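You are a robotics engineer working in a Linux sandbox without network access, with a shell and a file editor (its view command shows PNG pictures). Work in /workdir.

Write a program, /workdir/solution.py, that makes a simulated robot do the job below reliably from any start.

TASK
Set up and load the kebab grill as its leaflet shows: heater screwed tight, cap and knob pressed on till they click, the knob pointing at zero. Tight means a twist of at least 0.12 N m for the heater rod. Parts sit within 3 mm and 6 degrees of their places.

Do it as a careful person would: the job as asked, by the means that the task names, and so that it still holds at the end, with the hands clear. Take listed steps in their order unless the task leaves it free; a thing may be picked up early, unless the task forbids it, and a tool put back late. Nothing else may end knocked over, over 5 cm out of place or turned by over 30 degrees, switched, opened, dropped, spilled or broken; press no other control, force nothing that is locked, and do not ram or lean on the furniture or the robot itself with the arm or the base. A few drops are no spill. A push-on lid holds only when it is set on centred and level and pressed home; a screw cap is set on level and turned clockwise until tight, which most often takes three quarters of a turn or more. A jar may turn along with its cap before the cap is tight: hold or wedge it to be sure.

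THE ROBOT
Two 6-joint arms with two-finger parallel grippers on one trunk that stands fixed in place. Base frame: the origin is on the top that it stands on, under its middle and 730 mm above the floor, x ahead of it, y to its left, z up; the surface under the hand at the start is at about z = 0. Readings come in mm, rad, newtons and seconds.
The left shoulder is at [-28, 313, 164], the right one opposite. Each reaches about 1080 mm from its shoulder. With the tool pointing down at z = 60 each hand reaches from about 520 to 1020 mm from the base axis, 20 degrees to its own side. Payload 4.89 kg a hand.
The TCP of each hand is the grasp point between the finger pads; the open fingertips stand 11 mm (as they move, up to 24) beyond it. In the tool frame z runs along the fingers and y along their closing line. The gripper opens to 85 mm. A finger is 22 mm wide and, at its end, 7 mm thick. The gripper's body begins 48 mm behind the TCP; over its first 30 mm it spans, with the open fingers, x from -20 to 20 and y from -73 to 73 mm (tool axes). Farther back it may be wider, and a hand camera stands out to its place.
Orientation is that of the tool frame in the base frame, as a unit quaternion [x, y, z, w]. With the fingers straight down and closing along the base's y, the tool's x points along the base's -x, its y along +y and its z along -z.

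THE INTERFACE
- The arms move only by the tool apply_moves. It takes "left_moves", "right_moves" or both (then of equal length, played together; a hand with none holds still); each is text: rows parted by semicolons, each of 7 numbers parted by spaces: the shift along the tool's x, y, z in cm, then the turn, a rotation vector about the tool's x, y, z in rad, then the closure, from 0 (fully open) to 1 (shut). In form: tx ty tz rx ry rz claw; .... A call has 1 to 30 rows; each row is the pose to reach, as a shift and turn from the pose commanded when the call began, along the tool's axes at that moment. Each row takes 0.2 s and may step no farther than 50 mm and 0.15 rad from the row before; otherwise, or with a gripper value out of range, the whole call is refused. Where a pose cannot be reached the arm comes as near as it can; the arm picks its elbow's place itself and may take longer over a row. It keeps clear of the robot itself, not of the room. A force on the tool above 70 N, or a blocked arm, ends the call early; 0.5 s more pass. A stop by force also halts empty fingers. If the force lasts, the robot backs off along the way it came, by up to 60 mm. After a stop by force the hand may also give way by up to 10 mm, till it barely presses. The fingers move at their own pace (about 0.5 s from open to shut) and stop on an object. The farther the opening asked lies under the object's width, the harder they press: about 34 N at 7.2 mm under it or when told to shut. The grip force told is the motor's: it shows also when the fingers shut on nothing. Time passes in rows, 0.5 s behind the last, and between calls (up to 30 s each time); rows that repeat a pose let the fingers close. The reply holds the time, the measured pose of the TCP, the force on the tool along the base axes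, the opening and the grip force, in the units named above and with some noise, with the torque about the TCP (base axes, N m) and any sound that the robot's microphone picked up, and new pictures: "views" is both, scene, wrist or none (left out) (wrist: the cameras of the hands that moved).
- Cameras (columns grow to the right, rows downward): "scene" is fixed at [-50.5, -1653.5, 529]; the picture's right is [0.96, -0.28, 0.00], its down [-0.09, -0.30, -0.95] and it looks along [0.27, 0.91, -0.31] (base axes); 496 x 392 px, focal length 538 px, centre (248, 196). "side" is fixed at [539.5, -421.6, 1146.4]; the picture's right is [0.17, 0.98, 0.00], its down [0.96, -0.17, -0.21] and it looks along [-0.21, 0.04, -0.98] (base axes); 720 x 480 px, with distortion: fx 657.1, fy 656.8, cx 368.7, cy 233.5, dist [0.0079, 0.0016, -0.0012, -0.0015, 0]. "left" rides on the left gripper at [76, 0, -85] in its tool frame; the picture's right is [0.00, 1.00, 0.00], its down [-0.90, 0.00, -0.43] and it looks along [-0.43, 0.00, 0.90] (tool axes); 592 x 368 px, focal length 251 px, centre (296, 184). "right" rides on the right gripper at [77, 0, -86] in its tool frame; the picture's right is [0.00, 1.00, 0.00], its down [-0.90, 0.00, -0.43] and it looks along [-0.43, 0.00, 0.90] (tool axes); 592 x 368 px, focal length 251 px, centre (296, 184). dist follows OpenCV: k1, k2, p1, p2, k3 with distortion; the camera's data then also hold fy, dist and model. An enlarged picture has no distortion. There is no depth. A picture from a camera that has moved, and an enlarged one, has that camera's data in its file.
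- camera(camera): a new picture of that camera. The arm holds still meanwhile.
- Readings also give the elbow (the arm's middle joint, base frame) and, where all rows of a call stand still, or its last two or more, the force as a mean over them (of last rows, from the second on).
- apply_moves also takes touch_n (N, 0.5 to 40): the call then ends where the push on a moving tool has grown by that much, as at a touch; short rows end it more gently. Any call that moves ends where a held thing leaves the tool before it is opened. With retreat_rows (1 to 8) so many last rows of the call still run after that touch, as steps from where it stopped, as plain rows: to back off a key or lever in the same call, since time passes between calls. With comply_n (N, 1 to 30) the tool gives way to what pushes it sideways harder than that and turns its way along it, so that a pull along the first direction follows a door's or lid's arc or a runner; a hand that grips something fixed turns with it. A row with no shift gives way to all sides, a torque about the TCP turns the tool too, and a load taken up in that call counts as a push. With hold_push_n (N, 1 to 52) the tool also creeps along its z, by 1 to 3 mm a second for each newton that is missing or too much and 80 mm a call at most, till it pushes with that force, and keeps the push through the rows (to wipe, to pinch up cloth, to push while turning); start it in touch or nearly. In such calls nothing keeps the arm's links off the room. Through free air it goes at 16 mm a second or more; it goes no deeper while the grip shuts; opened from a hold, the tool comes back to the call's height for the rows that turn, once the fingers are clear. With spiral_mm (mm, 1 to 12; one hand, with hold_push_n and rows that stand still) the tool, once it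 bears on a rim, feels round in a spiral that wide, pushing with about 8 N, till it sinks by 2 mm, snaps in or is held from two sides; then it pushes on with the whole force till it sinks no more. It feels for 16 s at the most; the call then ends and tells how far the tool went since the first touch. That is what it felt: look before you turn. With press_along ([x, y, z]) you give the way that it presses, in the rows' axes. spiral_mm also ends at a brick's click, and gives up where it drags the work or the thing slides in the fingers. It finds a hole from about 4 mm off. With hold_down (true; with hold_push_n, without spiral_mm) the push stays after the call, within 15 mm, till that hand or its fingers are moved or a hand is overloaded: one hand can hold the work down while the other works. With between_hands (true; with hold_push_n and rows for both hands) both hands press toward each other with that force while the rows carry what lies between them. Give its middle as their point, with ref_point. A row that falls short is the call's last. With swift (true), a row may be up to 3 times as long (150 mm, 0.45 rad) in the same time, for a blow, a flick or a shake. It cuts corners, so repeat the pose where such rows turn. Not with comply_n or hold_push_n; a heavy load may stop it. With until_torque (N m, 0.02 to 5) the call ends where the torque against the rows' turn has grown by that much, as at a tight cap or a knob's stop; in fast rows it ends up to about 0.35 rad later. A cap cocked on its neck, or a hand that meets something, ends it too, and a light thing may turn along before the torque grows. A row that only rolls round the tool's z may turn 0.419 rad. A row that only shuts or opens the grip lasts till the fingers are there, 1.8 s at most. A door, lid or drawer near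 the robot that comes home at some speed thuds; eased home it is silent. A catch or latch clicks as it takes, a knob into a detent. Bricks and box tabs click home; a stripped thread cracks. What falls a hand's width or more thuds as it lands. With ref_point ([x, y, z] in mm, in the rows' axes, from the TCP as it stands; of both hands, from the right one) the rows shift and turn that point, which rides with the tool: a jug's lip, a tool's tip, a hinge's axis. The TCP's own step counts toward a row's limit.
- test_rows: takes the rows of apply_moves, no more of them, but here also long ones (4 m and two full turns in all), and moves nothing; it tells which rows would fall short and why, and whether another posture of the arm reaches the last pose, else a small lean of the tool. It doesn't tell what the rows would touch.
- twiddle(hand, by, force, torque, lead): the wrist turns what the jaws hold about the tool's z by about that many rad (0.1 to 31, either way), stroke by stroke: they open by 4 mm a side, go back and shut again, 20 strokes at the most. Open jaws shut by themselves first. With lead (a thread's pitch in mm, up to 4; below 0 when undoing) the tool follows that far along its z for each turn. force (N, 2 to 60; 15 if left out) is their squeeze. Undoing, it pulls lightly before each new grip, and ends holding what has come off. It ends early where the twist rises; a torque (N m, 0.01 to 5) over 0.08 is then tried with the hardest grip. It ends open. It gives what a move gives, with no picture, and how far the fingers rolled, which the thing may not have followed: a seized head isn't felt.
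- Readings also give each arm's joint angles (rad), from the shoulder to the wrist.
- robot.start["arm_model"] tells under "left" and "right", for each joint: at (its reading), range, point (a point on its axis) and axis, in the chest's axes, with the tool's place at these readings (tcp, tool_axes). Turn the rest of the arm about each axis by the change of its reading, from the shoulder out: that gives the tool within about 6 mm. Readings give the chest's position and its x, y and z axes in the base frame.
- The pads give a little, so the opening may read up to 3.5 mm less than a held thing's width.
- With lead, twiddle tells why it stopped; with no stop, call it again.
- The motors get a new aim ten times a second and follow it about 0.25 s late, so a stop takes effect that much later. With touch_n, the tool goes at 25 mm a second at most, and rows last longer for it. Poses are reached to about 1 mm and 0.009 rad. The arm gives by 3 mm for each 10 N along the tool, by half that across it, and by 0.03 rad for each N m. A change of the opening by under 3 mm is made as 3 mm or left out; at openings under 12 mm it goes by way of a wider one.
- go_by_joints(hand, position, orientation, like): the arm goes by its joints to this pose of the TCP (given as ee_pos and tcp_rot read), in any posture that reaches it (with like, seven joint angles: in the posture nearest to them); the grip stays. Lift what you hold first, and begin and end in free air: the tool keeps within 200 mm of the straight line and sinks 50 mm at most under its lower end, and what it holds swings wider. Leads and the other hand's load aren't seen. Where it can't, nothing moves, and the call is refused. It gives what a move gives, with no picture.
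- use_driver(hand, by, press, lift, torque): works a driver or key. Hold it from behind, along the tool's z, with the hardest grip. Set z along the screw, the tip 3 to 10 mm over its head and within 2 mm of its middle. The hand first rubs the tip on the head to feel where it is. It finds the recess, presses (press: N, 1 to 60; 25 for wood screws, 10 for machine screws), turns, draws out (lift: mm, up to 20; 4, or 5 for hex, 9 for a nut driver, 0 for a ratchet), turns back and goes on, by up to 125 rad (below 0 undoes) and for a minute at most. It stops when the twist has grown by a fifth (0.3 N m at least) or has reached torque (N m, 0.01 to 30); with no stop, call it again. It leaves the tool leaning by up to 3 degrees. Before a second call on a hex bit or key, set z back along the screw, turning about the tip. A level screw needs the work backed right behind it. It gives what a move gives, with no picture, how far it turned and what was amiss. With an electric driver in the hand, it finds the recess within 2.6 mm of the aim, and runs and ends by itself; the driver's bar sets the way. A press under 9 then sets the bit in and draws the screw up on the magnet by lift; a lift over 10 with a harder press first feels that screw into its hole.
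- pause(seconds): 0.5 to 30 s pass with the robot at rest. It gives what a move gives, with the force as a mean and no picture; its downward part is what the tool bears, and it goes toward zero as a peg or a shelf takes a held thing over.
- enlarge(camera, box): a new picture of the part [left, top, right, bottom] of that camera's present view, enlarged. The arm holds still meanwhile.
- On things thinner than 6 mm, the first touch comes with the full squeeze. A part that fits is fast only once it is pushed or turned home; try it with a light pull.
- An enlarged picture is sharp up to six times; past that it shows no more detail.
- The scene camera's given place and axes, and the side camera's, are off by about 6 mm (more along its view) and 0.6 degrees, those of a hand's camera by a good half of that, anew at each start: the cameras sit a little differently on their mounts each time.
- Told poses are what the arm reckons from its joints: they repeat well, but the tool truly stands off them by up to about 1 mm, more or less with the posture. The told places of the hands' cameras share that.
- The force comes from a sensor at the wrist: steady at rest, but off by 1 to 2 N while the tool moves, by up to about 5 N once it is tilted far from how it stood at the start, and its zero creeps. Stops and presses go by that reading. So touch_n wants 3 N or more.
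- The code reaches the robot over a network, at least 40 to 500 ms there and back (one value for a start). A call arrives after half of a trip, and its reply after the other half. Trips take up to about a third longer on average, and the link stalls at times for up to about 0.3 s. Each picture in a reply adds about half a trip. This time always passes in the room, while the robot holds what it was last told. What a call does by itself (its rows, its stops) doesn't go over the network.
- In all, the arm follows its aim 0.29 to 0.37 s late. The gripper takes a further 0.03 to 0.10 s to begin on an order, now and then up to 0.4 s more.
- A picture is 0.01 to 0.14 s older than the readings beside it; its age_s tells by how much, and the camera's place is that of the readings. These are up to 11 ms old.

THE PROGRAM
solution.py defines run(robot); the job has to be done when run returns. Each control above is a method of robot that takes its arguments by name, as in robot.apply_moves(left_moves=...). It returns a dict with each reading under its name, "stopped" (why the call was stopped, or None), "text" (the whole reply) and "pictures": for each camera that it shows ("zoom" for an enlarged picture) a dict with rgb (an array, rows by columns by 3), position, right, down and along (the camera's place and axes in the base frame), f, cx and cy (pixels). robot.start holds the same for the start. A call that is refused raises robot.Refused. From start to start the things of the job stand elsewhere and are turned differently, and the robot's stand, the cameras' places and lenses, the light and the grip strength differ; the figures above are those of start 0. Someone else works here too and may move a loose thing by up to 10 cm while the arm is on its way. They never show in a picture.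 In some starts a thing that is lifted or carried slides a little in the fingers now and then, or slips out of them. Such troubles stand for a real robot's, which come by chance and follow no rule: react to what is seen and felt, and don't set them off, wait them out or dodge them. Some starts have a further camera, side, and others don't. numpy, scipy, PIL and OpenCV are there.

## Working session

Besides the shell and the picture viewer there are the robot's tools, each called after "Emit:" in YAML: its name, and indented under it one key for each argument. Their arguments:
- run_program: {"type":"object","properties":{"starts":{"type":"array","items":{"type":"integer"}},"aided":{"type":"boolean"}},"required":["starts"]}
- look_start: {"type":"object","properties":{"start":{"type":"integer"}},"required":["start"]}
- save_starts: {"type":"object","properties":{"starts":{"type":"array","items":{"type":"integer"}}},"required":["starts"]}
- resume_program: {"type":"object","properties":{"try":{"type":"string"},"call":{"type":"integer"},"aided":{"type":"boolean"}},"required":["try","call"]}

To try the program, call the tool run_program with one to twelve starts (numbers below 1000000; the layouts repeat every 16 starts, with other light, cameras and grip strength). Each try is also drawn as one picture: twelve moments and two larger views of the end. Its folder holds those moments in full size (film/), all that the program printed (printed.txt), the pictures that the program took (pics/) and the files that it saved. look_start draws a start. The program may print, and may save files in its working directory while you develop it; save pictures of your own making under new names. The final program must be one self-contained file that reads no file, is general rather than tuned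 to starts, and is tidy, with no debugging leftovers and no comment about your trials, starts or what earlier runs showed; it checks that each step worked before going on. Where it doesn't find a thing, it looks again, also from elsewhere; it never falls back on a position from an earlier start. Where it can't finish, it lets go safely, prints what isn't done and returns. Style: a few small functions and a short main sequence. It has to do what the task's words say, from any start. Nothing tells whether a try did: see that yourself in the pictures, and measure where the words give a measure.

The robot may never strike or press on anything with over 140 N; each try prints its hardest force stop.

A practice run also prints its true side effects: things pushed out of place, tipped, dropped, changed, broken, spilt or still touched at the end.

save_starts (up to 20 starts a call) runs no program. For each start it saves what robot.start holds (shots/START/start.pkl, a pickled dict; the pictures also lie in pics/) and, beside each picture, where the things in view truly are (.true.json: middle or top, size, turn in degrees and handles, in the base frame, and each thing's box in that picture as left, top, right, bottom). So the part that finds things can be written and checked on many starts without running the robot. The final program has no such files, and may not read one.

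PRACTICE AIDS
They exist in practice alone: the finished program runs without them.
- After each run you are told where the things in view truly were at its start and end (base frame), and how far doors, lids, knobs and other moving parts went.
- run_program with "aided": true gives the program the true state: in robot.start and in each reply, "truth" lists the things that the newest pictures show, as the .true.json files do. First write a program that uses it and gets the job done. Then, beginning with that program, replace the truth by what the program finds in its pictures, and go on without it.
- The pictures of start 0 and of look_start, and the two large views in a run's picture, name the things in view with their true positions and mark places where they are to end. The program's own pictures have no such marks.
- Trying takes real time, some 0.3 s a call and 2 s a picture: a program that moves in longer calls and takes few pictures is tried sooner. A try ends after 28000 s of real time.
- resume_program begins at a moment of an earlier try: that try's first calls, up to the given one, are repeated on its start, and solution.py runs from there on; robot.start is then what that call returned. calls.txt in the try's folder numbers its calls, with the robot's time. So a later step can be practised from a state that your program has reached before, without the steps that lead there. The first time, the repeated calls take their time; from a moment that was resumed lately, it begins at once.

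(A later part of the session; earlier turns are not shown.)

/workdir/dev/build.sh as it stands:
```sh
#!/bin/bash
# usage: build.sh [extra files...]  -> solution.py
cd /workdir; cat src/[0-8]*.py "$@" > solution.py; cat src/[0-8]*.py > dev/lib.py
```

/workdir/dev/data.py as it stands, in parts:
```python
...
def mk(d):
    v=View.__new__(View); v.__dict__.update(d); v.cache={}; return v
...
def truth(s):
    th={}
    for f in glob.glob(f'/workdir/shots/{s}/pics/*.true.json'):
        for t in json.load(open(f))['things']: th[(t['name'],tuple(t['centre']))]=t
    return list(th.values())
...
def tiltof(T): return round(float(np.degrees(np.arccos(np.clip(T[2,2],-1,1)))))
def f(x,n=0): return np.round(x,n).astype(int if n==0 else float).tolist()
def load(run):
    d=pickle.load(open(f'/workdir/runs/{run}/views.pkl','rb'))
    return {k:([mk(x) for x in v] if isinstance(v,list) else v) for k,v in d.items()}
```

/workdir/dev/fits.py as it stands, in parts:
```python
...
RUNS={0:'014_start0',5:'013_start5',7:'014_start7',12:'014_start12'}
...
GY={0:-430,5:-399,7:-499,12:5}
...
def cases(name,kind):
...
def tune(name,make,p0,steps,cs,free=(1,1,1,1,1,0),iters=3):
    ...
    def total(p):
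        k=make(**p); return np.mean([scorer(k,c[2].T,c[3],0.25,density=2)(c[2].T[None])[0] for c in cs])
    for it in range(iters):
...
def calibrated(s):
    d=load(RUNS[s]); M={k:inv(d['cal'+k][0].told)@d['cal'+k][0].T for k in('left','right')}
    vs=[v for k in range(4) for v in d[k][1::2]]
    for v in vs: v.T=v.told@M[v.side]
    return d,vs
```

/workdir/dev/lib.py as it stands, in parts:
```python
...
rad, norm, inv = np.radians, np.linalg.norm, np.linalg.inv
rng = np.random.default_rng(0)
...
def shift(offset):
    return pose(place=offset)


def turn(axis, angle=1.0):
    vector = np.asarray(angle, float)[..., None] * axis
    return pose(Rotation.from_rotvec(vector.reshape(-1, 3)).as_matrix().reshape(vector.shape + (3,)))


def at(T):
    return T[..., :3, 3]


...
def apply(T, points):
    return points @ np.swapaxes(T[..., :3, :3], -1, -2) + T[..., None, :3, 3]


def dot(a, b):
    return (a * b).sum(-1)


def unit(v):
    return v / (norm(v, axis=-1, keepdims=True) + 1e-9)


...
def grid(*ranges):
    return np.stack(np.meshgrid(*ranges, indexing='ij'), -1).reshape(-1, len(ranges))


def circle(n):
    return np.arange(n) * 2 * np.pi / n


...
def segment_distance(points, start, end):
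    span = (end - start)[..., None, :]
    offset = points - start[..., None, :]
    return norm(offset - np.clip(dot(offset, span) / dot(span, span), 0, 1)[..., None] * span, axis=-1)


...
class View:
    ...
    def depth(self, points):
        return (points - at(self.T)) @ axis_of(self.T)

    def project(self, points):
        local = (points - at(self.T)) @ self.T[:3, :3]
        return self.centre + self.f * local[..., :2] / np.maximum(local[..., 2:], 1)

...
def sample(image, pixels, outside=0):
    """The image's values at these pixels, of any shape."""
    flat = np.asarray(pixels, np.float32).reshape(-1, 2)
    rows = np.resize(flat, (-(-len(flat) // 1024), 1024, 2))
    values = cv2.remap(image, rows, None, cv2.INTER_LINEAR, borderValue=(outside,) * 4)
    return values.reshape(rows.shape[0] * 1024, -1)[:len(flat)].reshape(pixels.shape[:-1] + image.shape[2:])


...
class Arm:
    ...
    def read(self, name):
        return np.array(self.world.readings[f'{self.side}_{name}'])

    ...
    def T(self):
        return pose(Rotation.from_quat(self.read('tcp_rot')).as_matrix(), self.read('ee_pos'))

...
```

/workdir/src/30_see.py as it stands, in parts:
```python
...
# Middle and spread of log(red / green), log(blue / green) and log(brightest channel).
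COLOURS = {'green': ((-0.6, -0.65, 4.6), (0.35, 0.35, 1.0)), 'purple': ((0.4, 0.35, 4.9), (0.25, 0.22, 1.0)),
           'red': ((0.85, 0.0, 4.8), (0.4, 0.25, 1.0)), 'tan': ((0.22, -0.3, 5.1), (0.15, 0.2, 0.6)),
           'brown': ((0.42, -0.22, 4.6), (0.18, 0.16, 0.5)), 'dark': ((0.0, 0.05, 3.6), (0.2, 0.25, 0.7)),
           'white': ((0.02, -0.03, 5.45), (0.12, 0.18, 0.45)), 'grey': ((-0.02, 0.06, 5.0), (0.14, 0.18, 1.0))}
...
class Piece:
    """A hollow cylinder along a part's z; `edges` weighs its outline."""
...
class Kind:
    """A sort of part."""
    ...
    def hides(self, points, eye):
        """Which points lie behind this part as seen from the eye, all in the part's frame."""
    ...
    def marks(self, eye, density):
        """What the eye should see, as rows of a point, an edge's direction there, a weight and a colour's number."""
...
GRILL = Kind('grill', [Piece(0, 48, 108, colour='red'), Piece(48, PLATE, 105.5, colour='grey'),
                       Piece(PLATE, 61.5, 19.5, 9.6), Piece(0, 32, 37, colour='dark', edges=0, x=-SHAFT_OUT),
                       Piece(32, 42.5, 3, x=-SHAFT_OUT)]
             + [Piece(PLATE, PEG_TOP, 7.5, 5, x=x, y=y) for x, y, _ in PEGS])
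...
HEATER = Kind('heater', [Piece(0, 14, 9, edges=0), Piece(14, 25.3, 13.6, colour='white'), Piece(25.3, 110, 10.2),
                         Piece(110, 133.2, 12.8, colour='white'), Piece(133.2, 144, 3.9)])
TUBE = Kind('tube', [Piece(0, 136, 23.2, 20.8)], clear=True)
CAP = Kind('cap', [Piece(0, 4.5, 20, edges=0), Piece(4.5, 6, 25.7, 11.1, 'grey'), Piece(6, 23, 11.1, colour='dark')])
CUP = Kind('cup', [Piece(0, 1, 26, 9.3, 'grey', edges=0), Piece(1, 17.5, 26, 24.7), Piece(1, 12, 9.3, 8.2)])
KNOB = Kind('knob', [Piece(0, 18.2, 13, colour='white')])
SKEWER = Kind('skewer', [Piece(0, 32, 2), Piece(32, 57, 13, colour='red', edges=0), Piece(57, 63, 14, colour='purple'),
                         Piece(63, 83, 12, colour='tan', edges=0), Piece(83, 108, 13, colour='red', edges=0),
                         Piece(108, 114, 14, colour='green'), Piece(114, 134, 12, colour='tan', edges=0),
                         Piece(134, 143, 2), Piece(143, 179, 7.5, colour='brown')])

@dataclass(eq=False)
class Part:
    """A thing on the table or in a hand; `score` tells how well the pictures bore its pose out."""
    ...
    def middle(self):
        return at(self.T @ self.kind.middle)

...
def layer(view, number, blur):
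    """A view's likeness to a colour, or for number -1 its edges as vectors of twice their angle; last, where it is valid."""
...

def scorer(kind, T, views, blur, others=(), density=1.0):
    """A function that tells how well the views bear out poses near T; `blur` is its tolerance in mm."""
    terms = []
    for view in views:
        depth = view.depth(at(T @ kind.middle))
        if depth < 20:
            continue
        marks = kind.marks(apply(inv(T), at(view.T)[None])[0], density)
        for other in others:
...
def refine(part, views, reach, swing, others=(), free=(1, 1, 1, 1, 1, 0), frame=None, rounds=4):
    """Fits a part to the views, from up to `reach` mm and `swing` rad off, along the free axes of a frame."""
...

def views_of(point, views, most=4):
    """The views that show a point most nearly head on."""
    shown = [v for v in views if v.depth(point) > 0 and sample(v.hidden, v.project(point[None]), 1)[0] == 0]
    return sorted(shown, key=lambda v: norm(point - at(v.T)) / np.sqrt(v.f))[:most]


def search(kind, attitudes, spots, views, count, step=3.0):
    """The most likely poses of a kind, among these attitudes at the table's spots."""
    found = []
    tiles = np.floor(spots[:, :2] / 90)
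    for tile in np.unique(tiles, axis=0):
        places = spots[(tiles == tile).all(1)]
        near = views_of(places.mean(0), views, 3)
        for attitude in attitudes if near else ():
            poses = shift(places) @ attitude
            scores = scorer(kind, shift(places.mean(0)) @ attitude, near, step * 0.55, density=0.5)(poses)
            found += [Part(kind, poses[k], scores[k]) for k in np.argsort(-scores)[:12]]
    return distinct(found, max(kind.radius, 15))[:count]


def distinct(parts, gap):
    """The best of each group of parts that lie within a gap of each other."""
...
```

View /workdir/tmp/m.png

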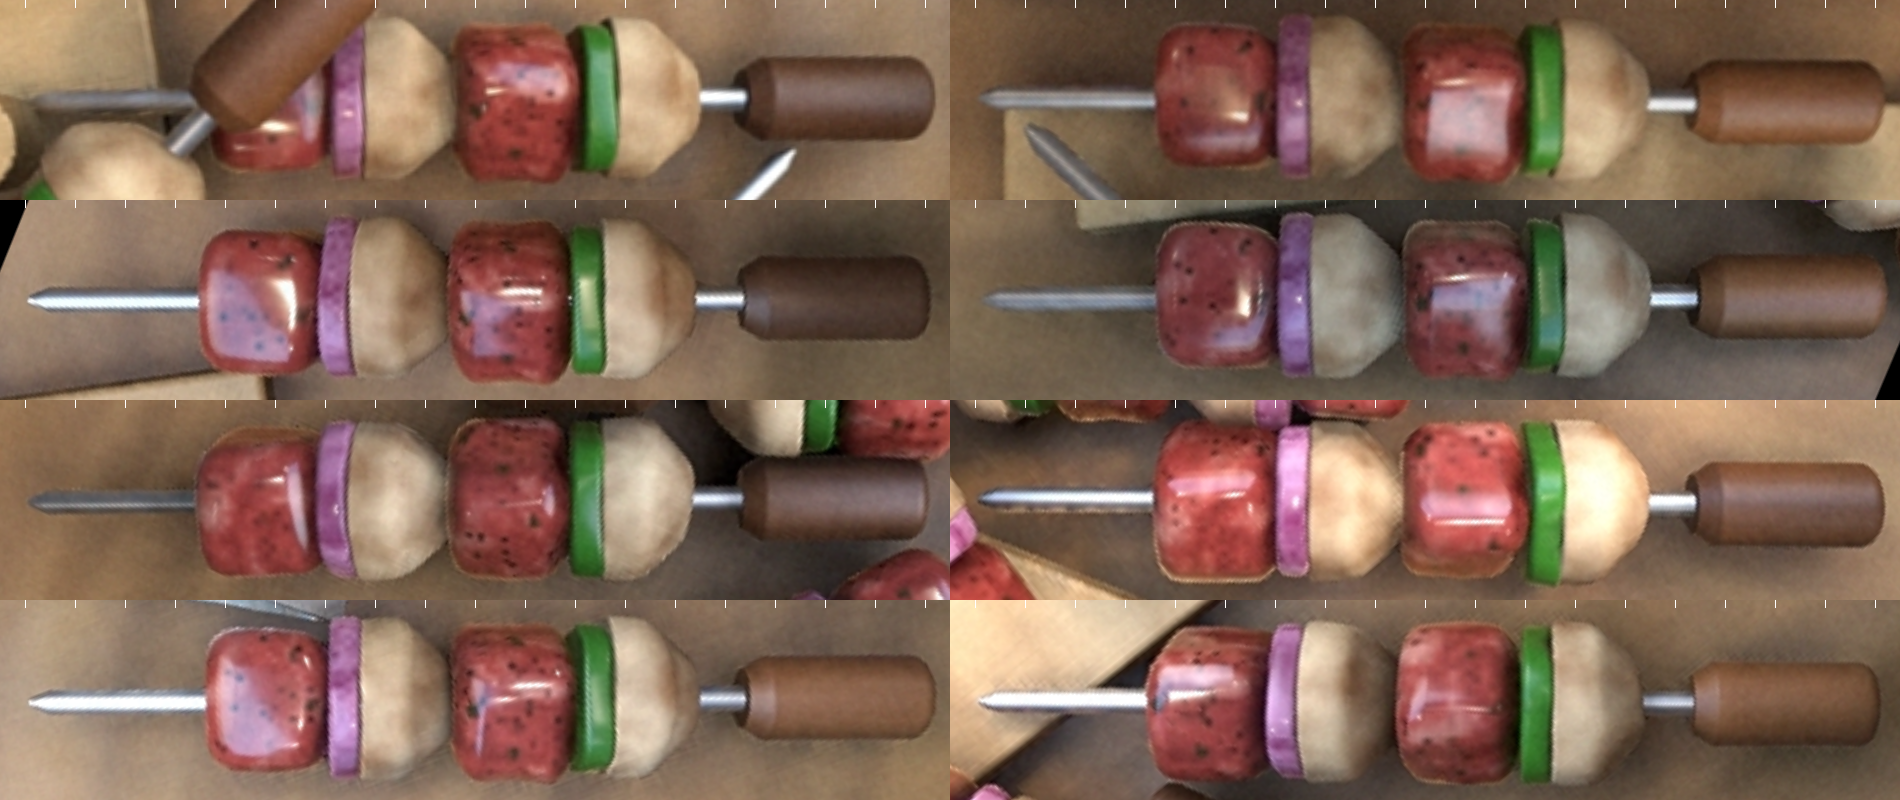

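```bash
cd /workdir && python3 - <<'EOF'
s=open('src/30_see.py').read()
a=s.index("SKEWER = Kind("); b=s.index("@dataclass(eq=False)")
s=s[:a]+'''SKEWER = Kind('skewer', [Piece(0, 3, 1, edges=0), Piece(3, 35, 2.1), Piece(35, 59, 13.5, colour='red', edges=0),
                         Piece(59, 65, 15.3, colour='purple', edges=0.6), Piece(65, 84, 12, colour='tan', edges=0),
                         Piece(84, 109, 14, colour='red', edges=0), Piece(109, 115, 15, colour='green', edges=0.6),
                         Piece(115, 133, 11, colour='tan', edges=0), Piece(133, 143, 2.1),
                         Piece(143, 180, 8.1, colour='brown')])


'''+s[b:]
open('src/30_see.py','w').write(s)
EOF
dev/build.sh; cat > tmp/t.py <<'EOF'
import sys; sys.path.insert(0,'/workdir/dev')
from fits import *
cs=[(s,k,Part(SKEWER,T@shift(0.5*Z)),[mk(v) for v in vs]) for s,k,T,vs in pickle.load(open('tmp/flat.pkl','rb'))]
mk_=lambda t,r,p0,p1,pr,g0,g1,gr,h0,h1,hr:Kind('s',[Piece(t,35,r),Piece(35,p0,13.5,edges=0),Piece(p0,p1,pr),Piece(p1,g0,13,edges=0),Piece(g0,g1,gr),Piece(g1,133,11,edges=0),Piece(133,h0,r),Piece(h0,h1,hr)])
tune('sk',mk_,dict(t=3,r=2.1,p0=59,p1=65,pr=15.3,g0=109,g1=115,gr=15,h0=143,h1=180,hr=8.1),dict(r=.1,p0=.4,p1=.4,pr=.3,g0=.4,g1=.4,gr=.3,h0=.4,h1=.4,hr=.15),cs,free=(0,1,1,1,0,0),iters=2)
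al=cs+cases('cup',CUP)+cases('cap',CAP)+cases('knob',KNOB)+cases('heater',HEATER)
for s in RUNS:
    d=load(RUNS[s]); t=[t for t in truth(s) if t['name']=='grill base'][0]
    g=refine(Part(GRILL,shift(np.array(t['centre'])*(1,1,0)+32.5*X)),d['calright'],4,0.05,free=(1,1,0,0,0,1)); al.append((s,'g',g,d['calright']+d['calleft']+d['panel']))
st={}
for s,k,p,vs in al:
    for v in vs:
        m=p.kind.marks(apply(inv(p.T),at(v.T)[None])[0],1); m=m[m[:,7]>=0]; uv=v.project(apply(p.T,m[:,:3])); ok=sample(v.hidden,uv,1)==0
        L=sample(np.log(cv2.GaussianBlur(v.rgb.astype(np.float32),(0,0),.8)+8),uv); sh=np.c_[L[:,::2]-L[:,1:2],L.max(1)]
        for c in np.unique(m[:,7]): st.setdefault((p.kind.name,list(COLOURS)[int(c)]),[]).append(sh[ok&(m[:,7]==c)])
for k,v in st.items():
    v=np.vstack(v); print(k,len(v),f(np.median(v,0),2),f((np.percentile(v,84,0)-np.percentile(v,16,0))/2,2))
for s,k,p,vs in cases('tube',TUBE):
    for v in vs:
        P=apply(p.T,np.c_[np.zeros((9,2)),np.linspace(20,116,9)]); L=sample(np.log(cv2.GaussianBlur(v.rgb.astype(np.float32),(0,0),2)+8),v.project(P))
        W=np.log(np.median(v.rgb.reshape(-1,3),0)+8)
        print('tube',s,f(np.median(np.c_[L[:,::2]-L[:,1:2],L.max(1)],0),2),f(W[::2]-W[1],2))
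EOF
python3 tmp/t.py
```

```text
sk {'t': 3, 'r': 1.7, 'p0': 60.6, 'p1': 66.6, 'pr': 14.4, 'g0': 109.0, 'g1': 115.0, 'gr': 13.8, 'h0': 143.0, 'h1': 178.4, 'hr': 7.5} 0.438
sk {'t': 3, 'r': 1.6, 'p0': 61.0, 'p1': 66.6, 'pr': 14.4, 'g0': 109.0, 'g1': 115.0, 'gr': 13.8, 'h0': 143.0, 'h1': 178.0, 'hr': 7.65} 0.453
   5 s [311.1, -563.8, 15.0] [0.99, -0.142, -0.0] 0.44
   5 s [209.5, -804.2, 25.0] [-0.027, 1.0, 0.0] 0.44
   7 s [252.3, -919.6, 15.0] [-0.989, 0.145, -0.0] 0.46
   7 s [354.9, -918.6, 15.0] [0.129, 0.992, -0.0] 0.47
   12 s [17.9, -278.7, 15.0] [0.907, 0.421, 0.0] 0.47
   12 s [350.9, -185.1, 15.0] [0.346, -0.938, -0.0] 0.5
   12 s [440.5, -419.3, 15.0] [-0.987, -0.162, 0.0] 0.49
   12 s [219.3, -191.1, 15.0] [-0.633, -0.774, 0.0] 0.49
('skewer', 'green') 242 [-0.41999998688697815, -0.5799999833106995, 4.889999866485596] [0.20000000298023224, 0.25, 0.25]
('skewer', 'purple') 230 [0.44999998807907104, 0.2800000011920929, 4.980000019073486] [0.20999999344348907, 0.12999999523162842, 0.4399999976158142]
('skewer', 'red') 1062 [0.550000011920929, -0.03999999910593033, 4.96999979019165] [0.25, 0.12999999523162842, 0.3400000035762787]
('skewer', 'tan') 853 [0.15000000596046448, -0.18000000715255737, 5.199999809265137] [0.07999999821186066, 0.07999999821186066, 0.25999999046325684]
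('skewer', 'brown') 825 [0.2800000011920929, -0.20000000298023224, 4.769999980926514] [0.07000000029802322, 0.10999999940395355, 0.28999999165534973]
('cup', 'grey') 256 [-0.029999999329447746, 0.05999999865889549, 5.380000114440918] [0.029999999329447746, 0.05000000074505806, 0.20000000298023224]
('cap', 'dark') 168 [-0.0, 0.05000000074505806, 4.190000057220459] [0.05000000074505806, 0.05999999865889549, 0.5600000023841858]
('cap', 'grey') 104 [-0.019999999552965164, 0.03999999910593033, 5.409999847412109] [0.03999999910593033, 0.03999999910593033, 0.25999999046325684]
('knob', 'white') 221 [0.019999999552965164, -0.019999999552965164, 5.340000152587891] [0.07999999821186066, 0.10000000149011612, 0.4000000059604645]
('heater', 'white') 200 [0.03999999910593033, -0.07000000029802322, 5.210000038146973] [0.05999999865889549, 0.09000000357627869, 0.3700000047683716]
('grill', 'dark') 425 [-0.009999999776482582, 0.05999999865889549, 4.210000038146973] [0.10999999940395355, 0.10999999940395355, 0.6299999952316284]
('grill', 'grey') 347 [-0.03999999910593033, 0.05999999865889549, 5.480000019073486] [0.05999999865889549, 0.05999999865889549, 0.20000000298023224]
('grill', 'red') 235 [0.5899999737739563, -0.18000000715255737, 4.289999961853027] [0.28999999165534973, 0.18000000715255737, 0.25]
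tube 0 [0.15000000596046448, -0.07000000029802322, 4.550000190734863] [0.18, -0.16]
tube 0 [0.17000000178813934, -0.10000000149011612, 4.519999980926514] [0.14, -0.13]
tube 0 [0.019999999552965164, -0.07000000029802322, 4.349999904632568] [0.2, -0.15]
tube 5 [-0.019999999552965164, -0.07000000029802322, 5.130000114440918] [0.27, -0.38]
tube 5 [-0.03999999910593033, -0.05000000074505806, 5.170000076293945] [0.28, -0.39]
tube 5 [-0.03999999910593033, -0.07000000029802322, 5.159999847412109] [0.32, -0.43]
tube 7 [-0.10999999940395355, 0.05999999865889549, 5.170000076293945] [0.19, -0.21]
tube 7 [-0.1599999964237213, 0.10999999940395355, 5.360000133514404] [0.17, -0.2]
tube 7 [-0.10999999940395355, 0.03999999910593033, 5.159999847412109] [0.16, -0.22]
tube 12 [0.20000000298023224, -0.23000000417232513, 5.380000114440918] [0.22, -0.27]
tube 12 [0.20000000298023224, -0.25, 5.369999885559082] [0.21, -0.29]
tube 12 [0.03999999910593033, -0.10000000149011612, 5.28000020980835] [0.22, -0.25]
```

```bash
cd /workdir && python3 - <<'EOF'
s=open('src/30_see.py').read()
a=s.index("SKEWER = Kind("); b=s.index("@dataclass(eq=False)")
s=s[:a]+'''SKEWER = Kind('skewer', [Piece(0, 3, 1, edges=0), Piece(3, 35, 1.9), Piece(35, 60.5, 13.5, colour='red', edges=0),
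                         Piece(60.5, 66.3, 14.6, colour='purple', edges=0.6), Piece(66.3, 84, 12, colour='tan', edges=0),
                         Piece(84, 109, 13.5, colour='red', edges=0), Piece(109, 115, 14.2, colour='green', edges=0.6),
                         Piece(115, 133, 11, colour='tan', edges=0), Piece(133, 143, 1.9),
                         Piece(143, 178.5, 7.8, colour='brown')])


'''+s[b:]
a=s.index("COLOURS = {"); b=s.index("@dataclass\nclass Piece")
s=s[:a]+'''COLOURS = {'green': ((-0.55, -0.65, 4.8), (0.3, 0.4, 1.0)), 'purple': ((0.45, 0.33, 5.0), (0.3, 0.2, 1.0)),
           'red': ((0.72, -0.08, 4.8), (0.33, 0.25, 1.0)), 'tan': ((0.16, -0.2, 5.2), (0.15, 0.17, 0.6)),
           'brown': ((0.32, -0.2, 4.7), (0.15, 0.18, 0.6)), 'dark': ((0.0, 0.05, 3.9), (0.17, 0.2, 0.75)),
           'white': ((0.02, -0.03, 5.45), (0.12, 0.16, 0.5)), 'grey': ((-0.02, 0.05, 5.3), (0.12, 0.15, 0.9)),
           'glass': ((-0.06, 0.0, 5.1), (0.18, 0.2, 0.8))}


'''+s[b:]
s=s.replace("Piece(0, 136, 23.2, 20.8)], clear=True)","Piece(0, 136, 23.2, 20.8, 'glass')], clear=True)")
a=s.index("def scorer("); b=s.index("def views_of(")
s=s[:a]+'''class Match:
    """Tells how well the views bear out poses near a part's own; `blur` is the tolerance in mm."""

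    def __init__(self, part, views, blur, others=(), density=1.0):
        self.terms, self.density, self.lines = [], density, [np.zeros((1, 6))]
        for view in (v for v in views if v.depth(part.middle) > 20):
            marks = part.kind.marks(apply(inv(part.T), at(view.T)[None])[0], density)
            for other in others:
                if segment_distance(other.middle[None], part.middle, at(view.T))[0] < 150:
                    local = apply(inv(other.T), np.vstack([apply(part.T, marks[:, :3]), at(view.T)]))
                    marks = marks[~other.kind.hides(local[:-1], local[-1])]
            points, ways = apply(part.T, marks[:, :3]), marks[:, 3:6] @ part.T[:3, :3].T
            self.lines.append(np.c_[points, unit(np.cross(ways, points - at(view.T)))][marks[:, 7] < 0])
            sigma = 1.5 ** round(np.log(max(blur * view.f / view.depth(part.middle), 0.6)) / np.log(1.5))
            u, v = unit(view.project(points + ways) - view.project(points)).T
            doubled = np.c_[v * v - u * u, -2 * u * v] * np.sqrt(1 + sigma ** 2 / 4)
            for number in np.unique(marks[:, 7]).astype(int):
                k = marks[:, 7] == number
                self.terms.append((view, layer(view, number, sigma), number, marks[k], doubled[k] if number < 0 else 1))

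    def __call__(self, poses):
        sums = {}
        for view, image, number, marks, gains in self.terms:
            values = sample(image, view.project(apply(poses, marks[:, :3])))
            sums[number] = sums.get(number, 0) + np.stack([dot(values[..., :-1], gains), values[..., -1]]) @ marks[:, 6]
        means = {number: s[0] / (s[1] + (20 if number < 0 else 2) * self.density) for number, s in sums.items()}
        edges = means.pop(-1, np.zeros(len(poses)))
        return edges * (0.3 + np.mean(list(means.values()) or [0.5], 0))

    def stiffness(self, frame):
        """How far the edges move in the views, squared, for small shifts and turns along a frame's axes."""
        lines = np.vstack(self.lines)
        across = lines[:, 3:] @ frame[:3, :3]
        moves = np.c_[across, np.cross(apply(inv(frame), lines[:, :3]), across)]
        return moves.T @ moves / len(moves)


def refine(part, views, reach, swing, others=(), free=(1, 1, 1, 1, 1, 0), frame=None, rounds=4):
    """Fits a part to the views, from up to `reach` mm and `swing` rad off, along the free axes of a frame."""
    frame = part.T @ part.kind.middle if frame is None else frame
    scale, mean = np.multiply(free, [reach] * 3 + [swing] * 3), np.zeros(6)

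    def poses(steps):
        return frame @ shift(steps[..., :3] * scale[:3]) @ turn(steps[..., 3:] * scale[3:]) @ inv(frame) @ part.T

    for k, blur in enumerate(np.geomspace(max(reach / 3, 0.6), 0.35, rounds)):
        match = Match(Part(part.kind, poses(mean)), views, blur, others)
        stiffness = match.stiffness(frame) * np.outer(scale, scale) / (blur * (1 if k else 2)) ** 2
        spread = np.linalg.cholesky(inv(stiffness + 2 * np.eye(6)))
        for _ in range(4):
            steps = np.vstack([mean, mean + rng.normal(size=(80 if k else 160, 6)) @ spread.T])
            best = steps[np.argsort(0.003 * dot(steps, steps) - match(poses(steps)))[:10]]
            spread = np.linalg.cholesky(0.5 * (best - mean).T @ (best - mean) / len(best) + 0.3 * spread @ spread.T)
            mean = best.mean(0)
    fitted = Part(part.kind, poses(mean))
    fitted.score = Match(fitted, views, 0.35, others)(fitted.T[None])[0]
    return fitted


'''+s[b:]
s=s.replace("scores = scorer(kind, shift(places.mean(0)) @ attitude, near, step * 0.55, density=0.5)(poses)","scores = Match(Part(kind, shift(places.mean(0)) @ attitude), near, step * 0.55, density=0.5)(poses)")
open('src/30_see.py','w').write(s)
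s=open('dev/data.py').read().replace("return np.round(x,n).astype","return np.round(np.asarray(x,float),n).astype")
open('dev/data.py','w').write(s)
s=open('dev/fits.py').read().replace("scorer(k,c[2].T,c[3],0.25,density=2)","Match(Part(k,c[2].T),c[3],0.25,density=2)")
open('dev/fits.py','w').write(s)
EOF
dev/build.sh; cat > tmp/t.py <<'EOF'
import sys; sys.path.insert(0,'/workdir/dev')
from fits import *
ims=[]; res={}
for s in RUNS:
    d,views=calibrated(s); gy=GY[s]; t=time.time()
    spots=grid(np.arange(0,620,4.),gy+np.arange(-620,200,4.),[15,35,55])
    green=np.zeros(len(spots))
    for v in views: green=np.maximum(green,sample(layer(v,0,1.0),v.project(spots))[:,0])
    spots=spots[green>0.35]
    att=np.concatenate([turn(Z,circle(24))@turn(Y,np.pi/2-p)@shift(-112*Z) for p in (0,0.3)])
    c=search(SKEWER,att,spots,views,24,6); t1=time.time()
    r=distinct([refine(p,views_of(p.middle,views),12,0.25,frame=p.T@shift(112*Z)) for p in c],18)
    tr=[t for t in truth(s) if t['name']=='lamb skewer']
    print(s,len(spots),f(t1-t,1),f(time.time()-t1,1))
    for p in r[:10]:
        t=min(tr,key=lambda t:norm(p.middle-t['centre'])); 
        vs=[d[k] for k in d if str(k).startswith('skewer') and norm(d[k][0].project(p.middle)-(296,184))<40]
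        q=[refine(p,vs[0],8,0.15) for _ in range(2)] if vs else []
        print('  ',f(p.middle),tiltof(p.T),f(p.score,2),f(p.middle-t['centre'],1),t['tilt'],[(f(x.middle-t['centre'],1),tiltof(x.T),f(x.score,2)) for x in q])
EOF
python3 tmp/t.py
```

```text
0 361 4.3 2.5
   [166, -676, 22] 83 0.4 [-1.6, -1.6, 0.4] 83 []
   [143, -755, 17] 87 0.39 [-1.7, -2.0, -0.2] 88 [([-1.1, -1.0, -1.4], 88, 0.41), ([-1.2, -1.0, -1.1], 88, 0.41)]
   [144, -566, 19] 81 0.36 [1.1, -2.1, 4.3] 90 []
   [252, -533, 39] 72 0.36 [-1.6, -1.7, -0.6] 71 [([-1.3, -0.4, -0.4], 71, 0.44), ([-1.3, -0.4, -0.4], 71, 0.44)]
   [356, -694, 17] 88 0.34 [-0.7, -1.8, 1.4] 88 [([-0.2, -0.9, 0.1], 88, 0.42), ([-0.2, -0.9, 0.3], 89, 0.42)]
   [472, -598, 16] 91 0.32 [-1.3, -1.6, 0.6] 90 []
   [336, -601, 32] 101 0.31 [-20.7, 91.3, 15.7] 88 []
5 419 3.5 3.3
   [275, -721, 51] 88 0.33 [-0.9, 3.4, -0.4] 90 []
   [223, -527, 26] 99 0.31 [-0.2, 2.3, 3.3] 100 []
   [400, -576, 19] 92 0.31 [-1.5, 3.2, 4.4] 90 [([-1.4, 2.4, 0.0], 91, 0.39), ([-1.5, 2.4, -0.3], 91, 0.39)]
   [161, -758, 16] 89 0.31 [-45.8, -40.8, -8.8] 90 []
   [207, -714, 26] 90 0.3 [0.1, 2.7, 1.0] 90 [([-0.1, 2.1, -0.6], 91, 0.39), ([-0.1, 2.0, -0.4], 91, 0.4)]
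   [168, -538, 26] 93 0.3 [3.4, 4.2, 10.7] 90 []
   [390, -645, 19] 89 0.28 [1.0, 5.4, 2.6] 88 [([0.8, 2.9, 0.2], 88, 0.36), ([0.8, 2.9, 0.2], 88, 0.37)]
   [307, -602, 33] 85 0.28 [-1.2, 3.2, 2.1] 83 [([-1.1, 1.6, -0.1], 83, 0.39), ([-1.1, 1.6, -0.2], 83, 0.39)]
7 465 4.3 3.9
   [166, -905, 22] 92 0.35 [4.4, 3.2, 7.4] 90 [([2.0, 1.3, -0.7], 90, 0.4), ([2.0, 1.3, -0.7], 90, 0.4)]
   [226, -779, 31] 80 0.33 [1.3, 2.3, 1.6] 80 [([0.8, 0.8, -0.8], 80, 0.36), ([0.8, 0.9, -1.1], 79, 0.36)]
   [432, -727, 18] 86 0.31 [1.9, -1.0, 3.1] 90 []
   [177, -751, 33] 99 0.3 [0.9, 2.7, 1.5] 99 [([0.4, 0.6, -1.5], 99, 0.39), ([0.5, 0.6, -1.0], 99, 0.39)]
   [211, -608, 21] 81 0.29 [3.9, 2.9, 6.0] 90 []
   [366, -830, 16] 91 0.28 [1.3, -0.4, 1.4] 90 [([1.4, -0.1, -0.6], 91, 0.38), ([1.3, -0.1, -0.5], 90, 0.38)]
   [361, -726, 19] 97 0.28 [0.3, -0.4, -1.6] 98 []
   [120, -703, 15] 90 0.21 [2.1, 4.2, 0.0] 90 []
   [342, -704, 54] 77 0.12 [-19.0, 21.8, 33.2] 98 []
12 456 4.1 3.9
   [381, -268, 17] 91 0.38 [-0.6, 0.7, 1.9] 90 [([-0.4, 0.0, -0.3], 90, 0.43), ([-0.4, 0.1, -0.5], 90, 0.42)]
   [163, -259, 16] 91 0.35 [0.6, 1.2, 1.2] 90 [([0.5, -0.1, -1.2], 90, 0.44), ([0.4, 0.0, -1.1], 90, 0.44)]
   [171, -180, 21] 97 0.34 [0.0, 0.6, 0.9] 97 []
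   [99, -240, 16] 90 0.34 [-1.1, -0.3, 1.4] 90 [([-1.1, -1.1, -1.0], 90, 0.4), ([-1.1, -1.1, -0.7], 90, 0.4)]
   [352, -433, 15] 88 0.31 [-0.0, 0.6, 0.3] 90 [([0.5, 0.1, -0.9], 90, 0.4), ([0.4, 0.1, -0.7], 90, 0.4)]
   [353, -162, 34] 81 0.26 [-39.3, 42.8, 18.6] 90 []
   [392, -206, 16] 89 0.25 [-0.3, -0.7, 1.1] 90 []
   [466, -84, 19] 92 0.25 [-0.6, -1.2, 3.8] 90 []
   [173, -192, 47] 74 0.12 [1.9, -11.1, 27.1] 97 []
```

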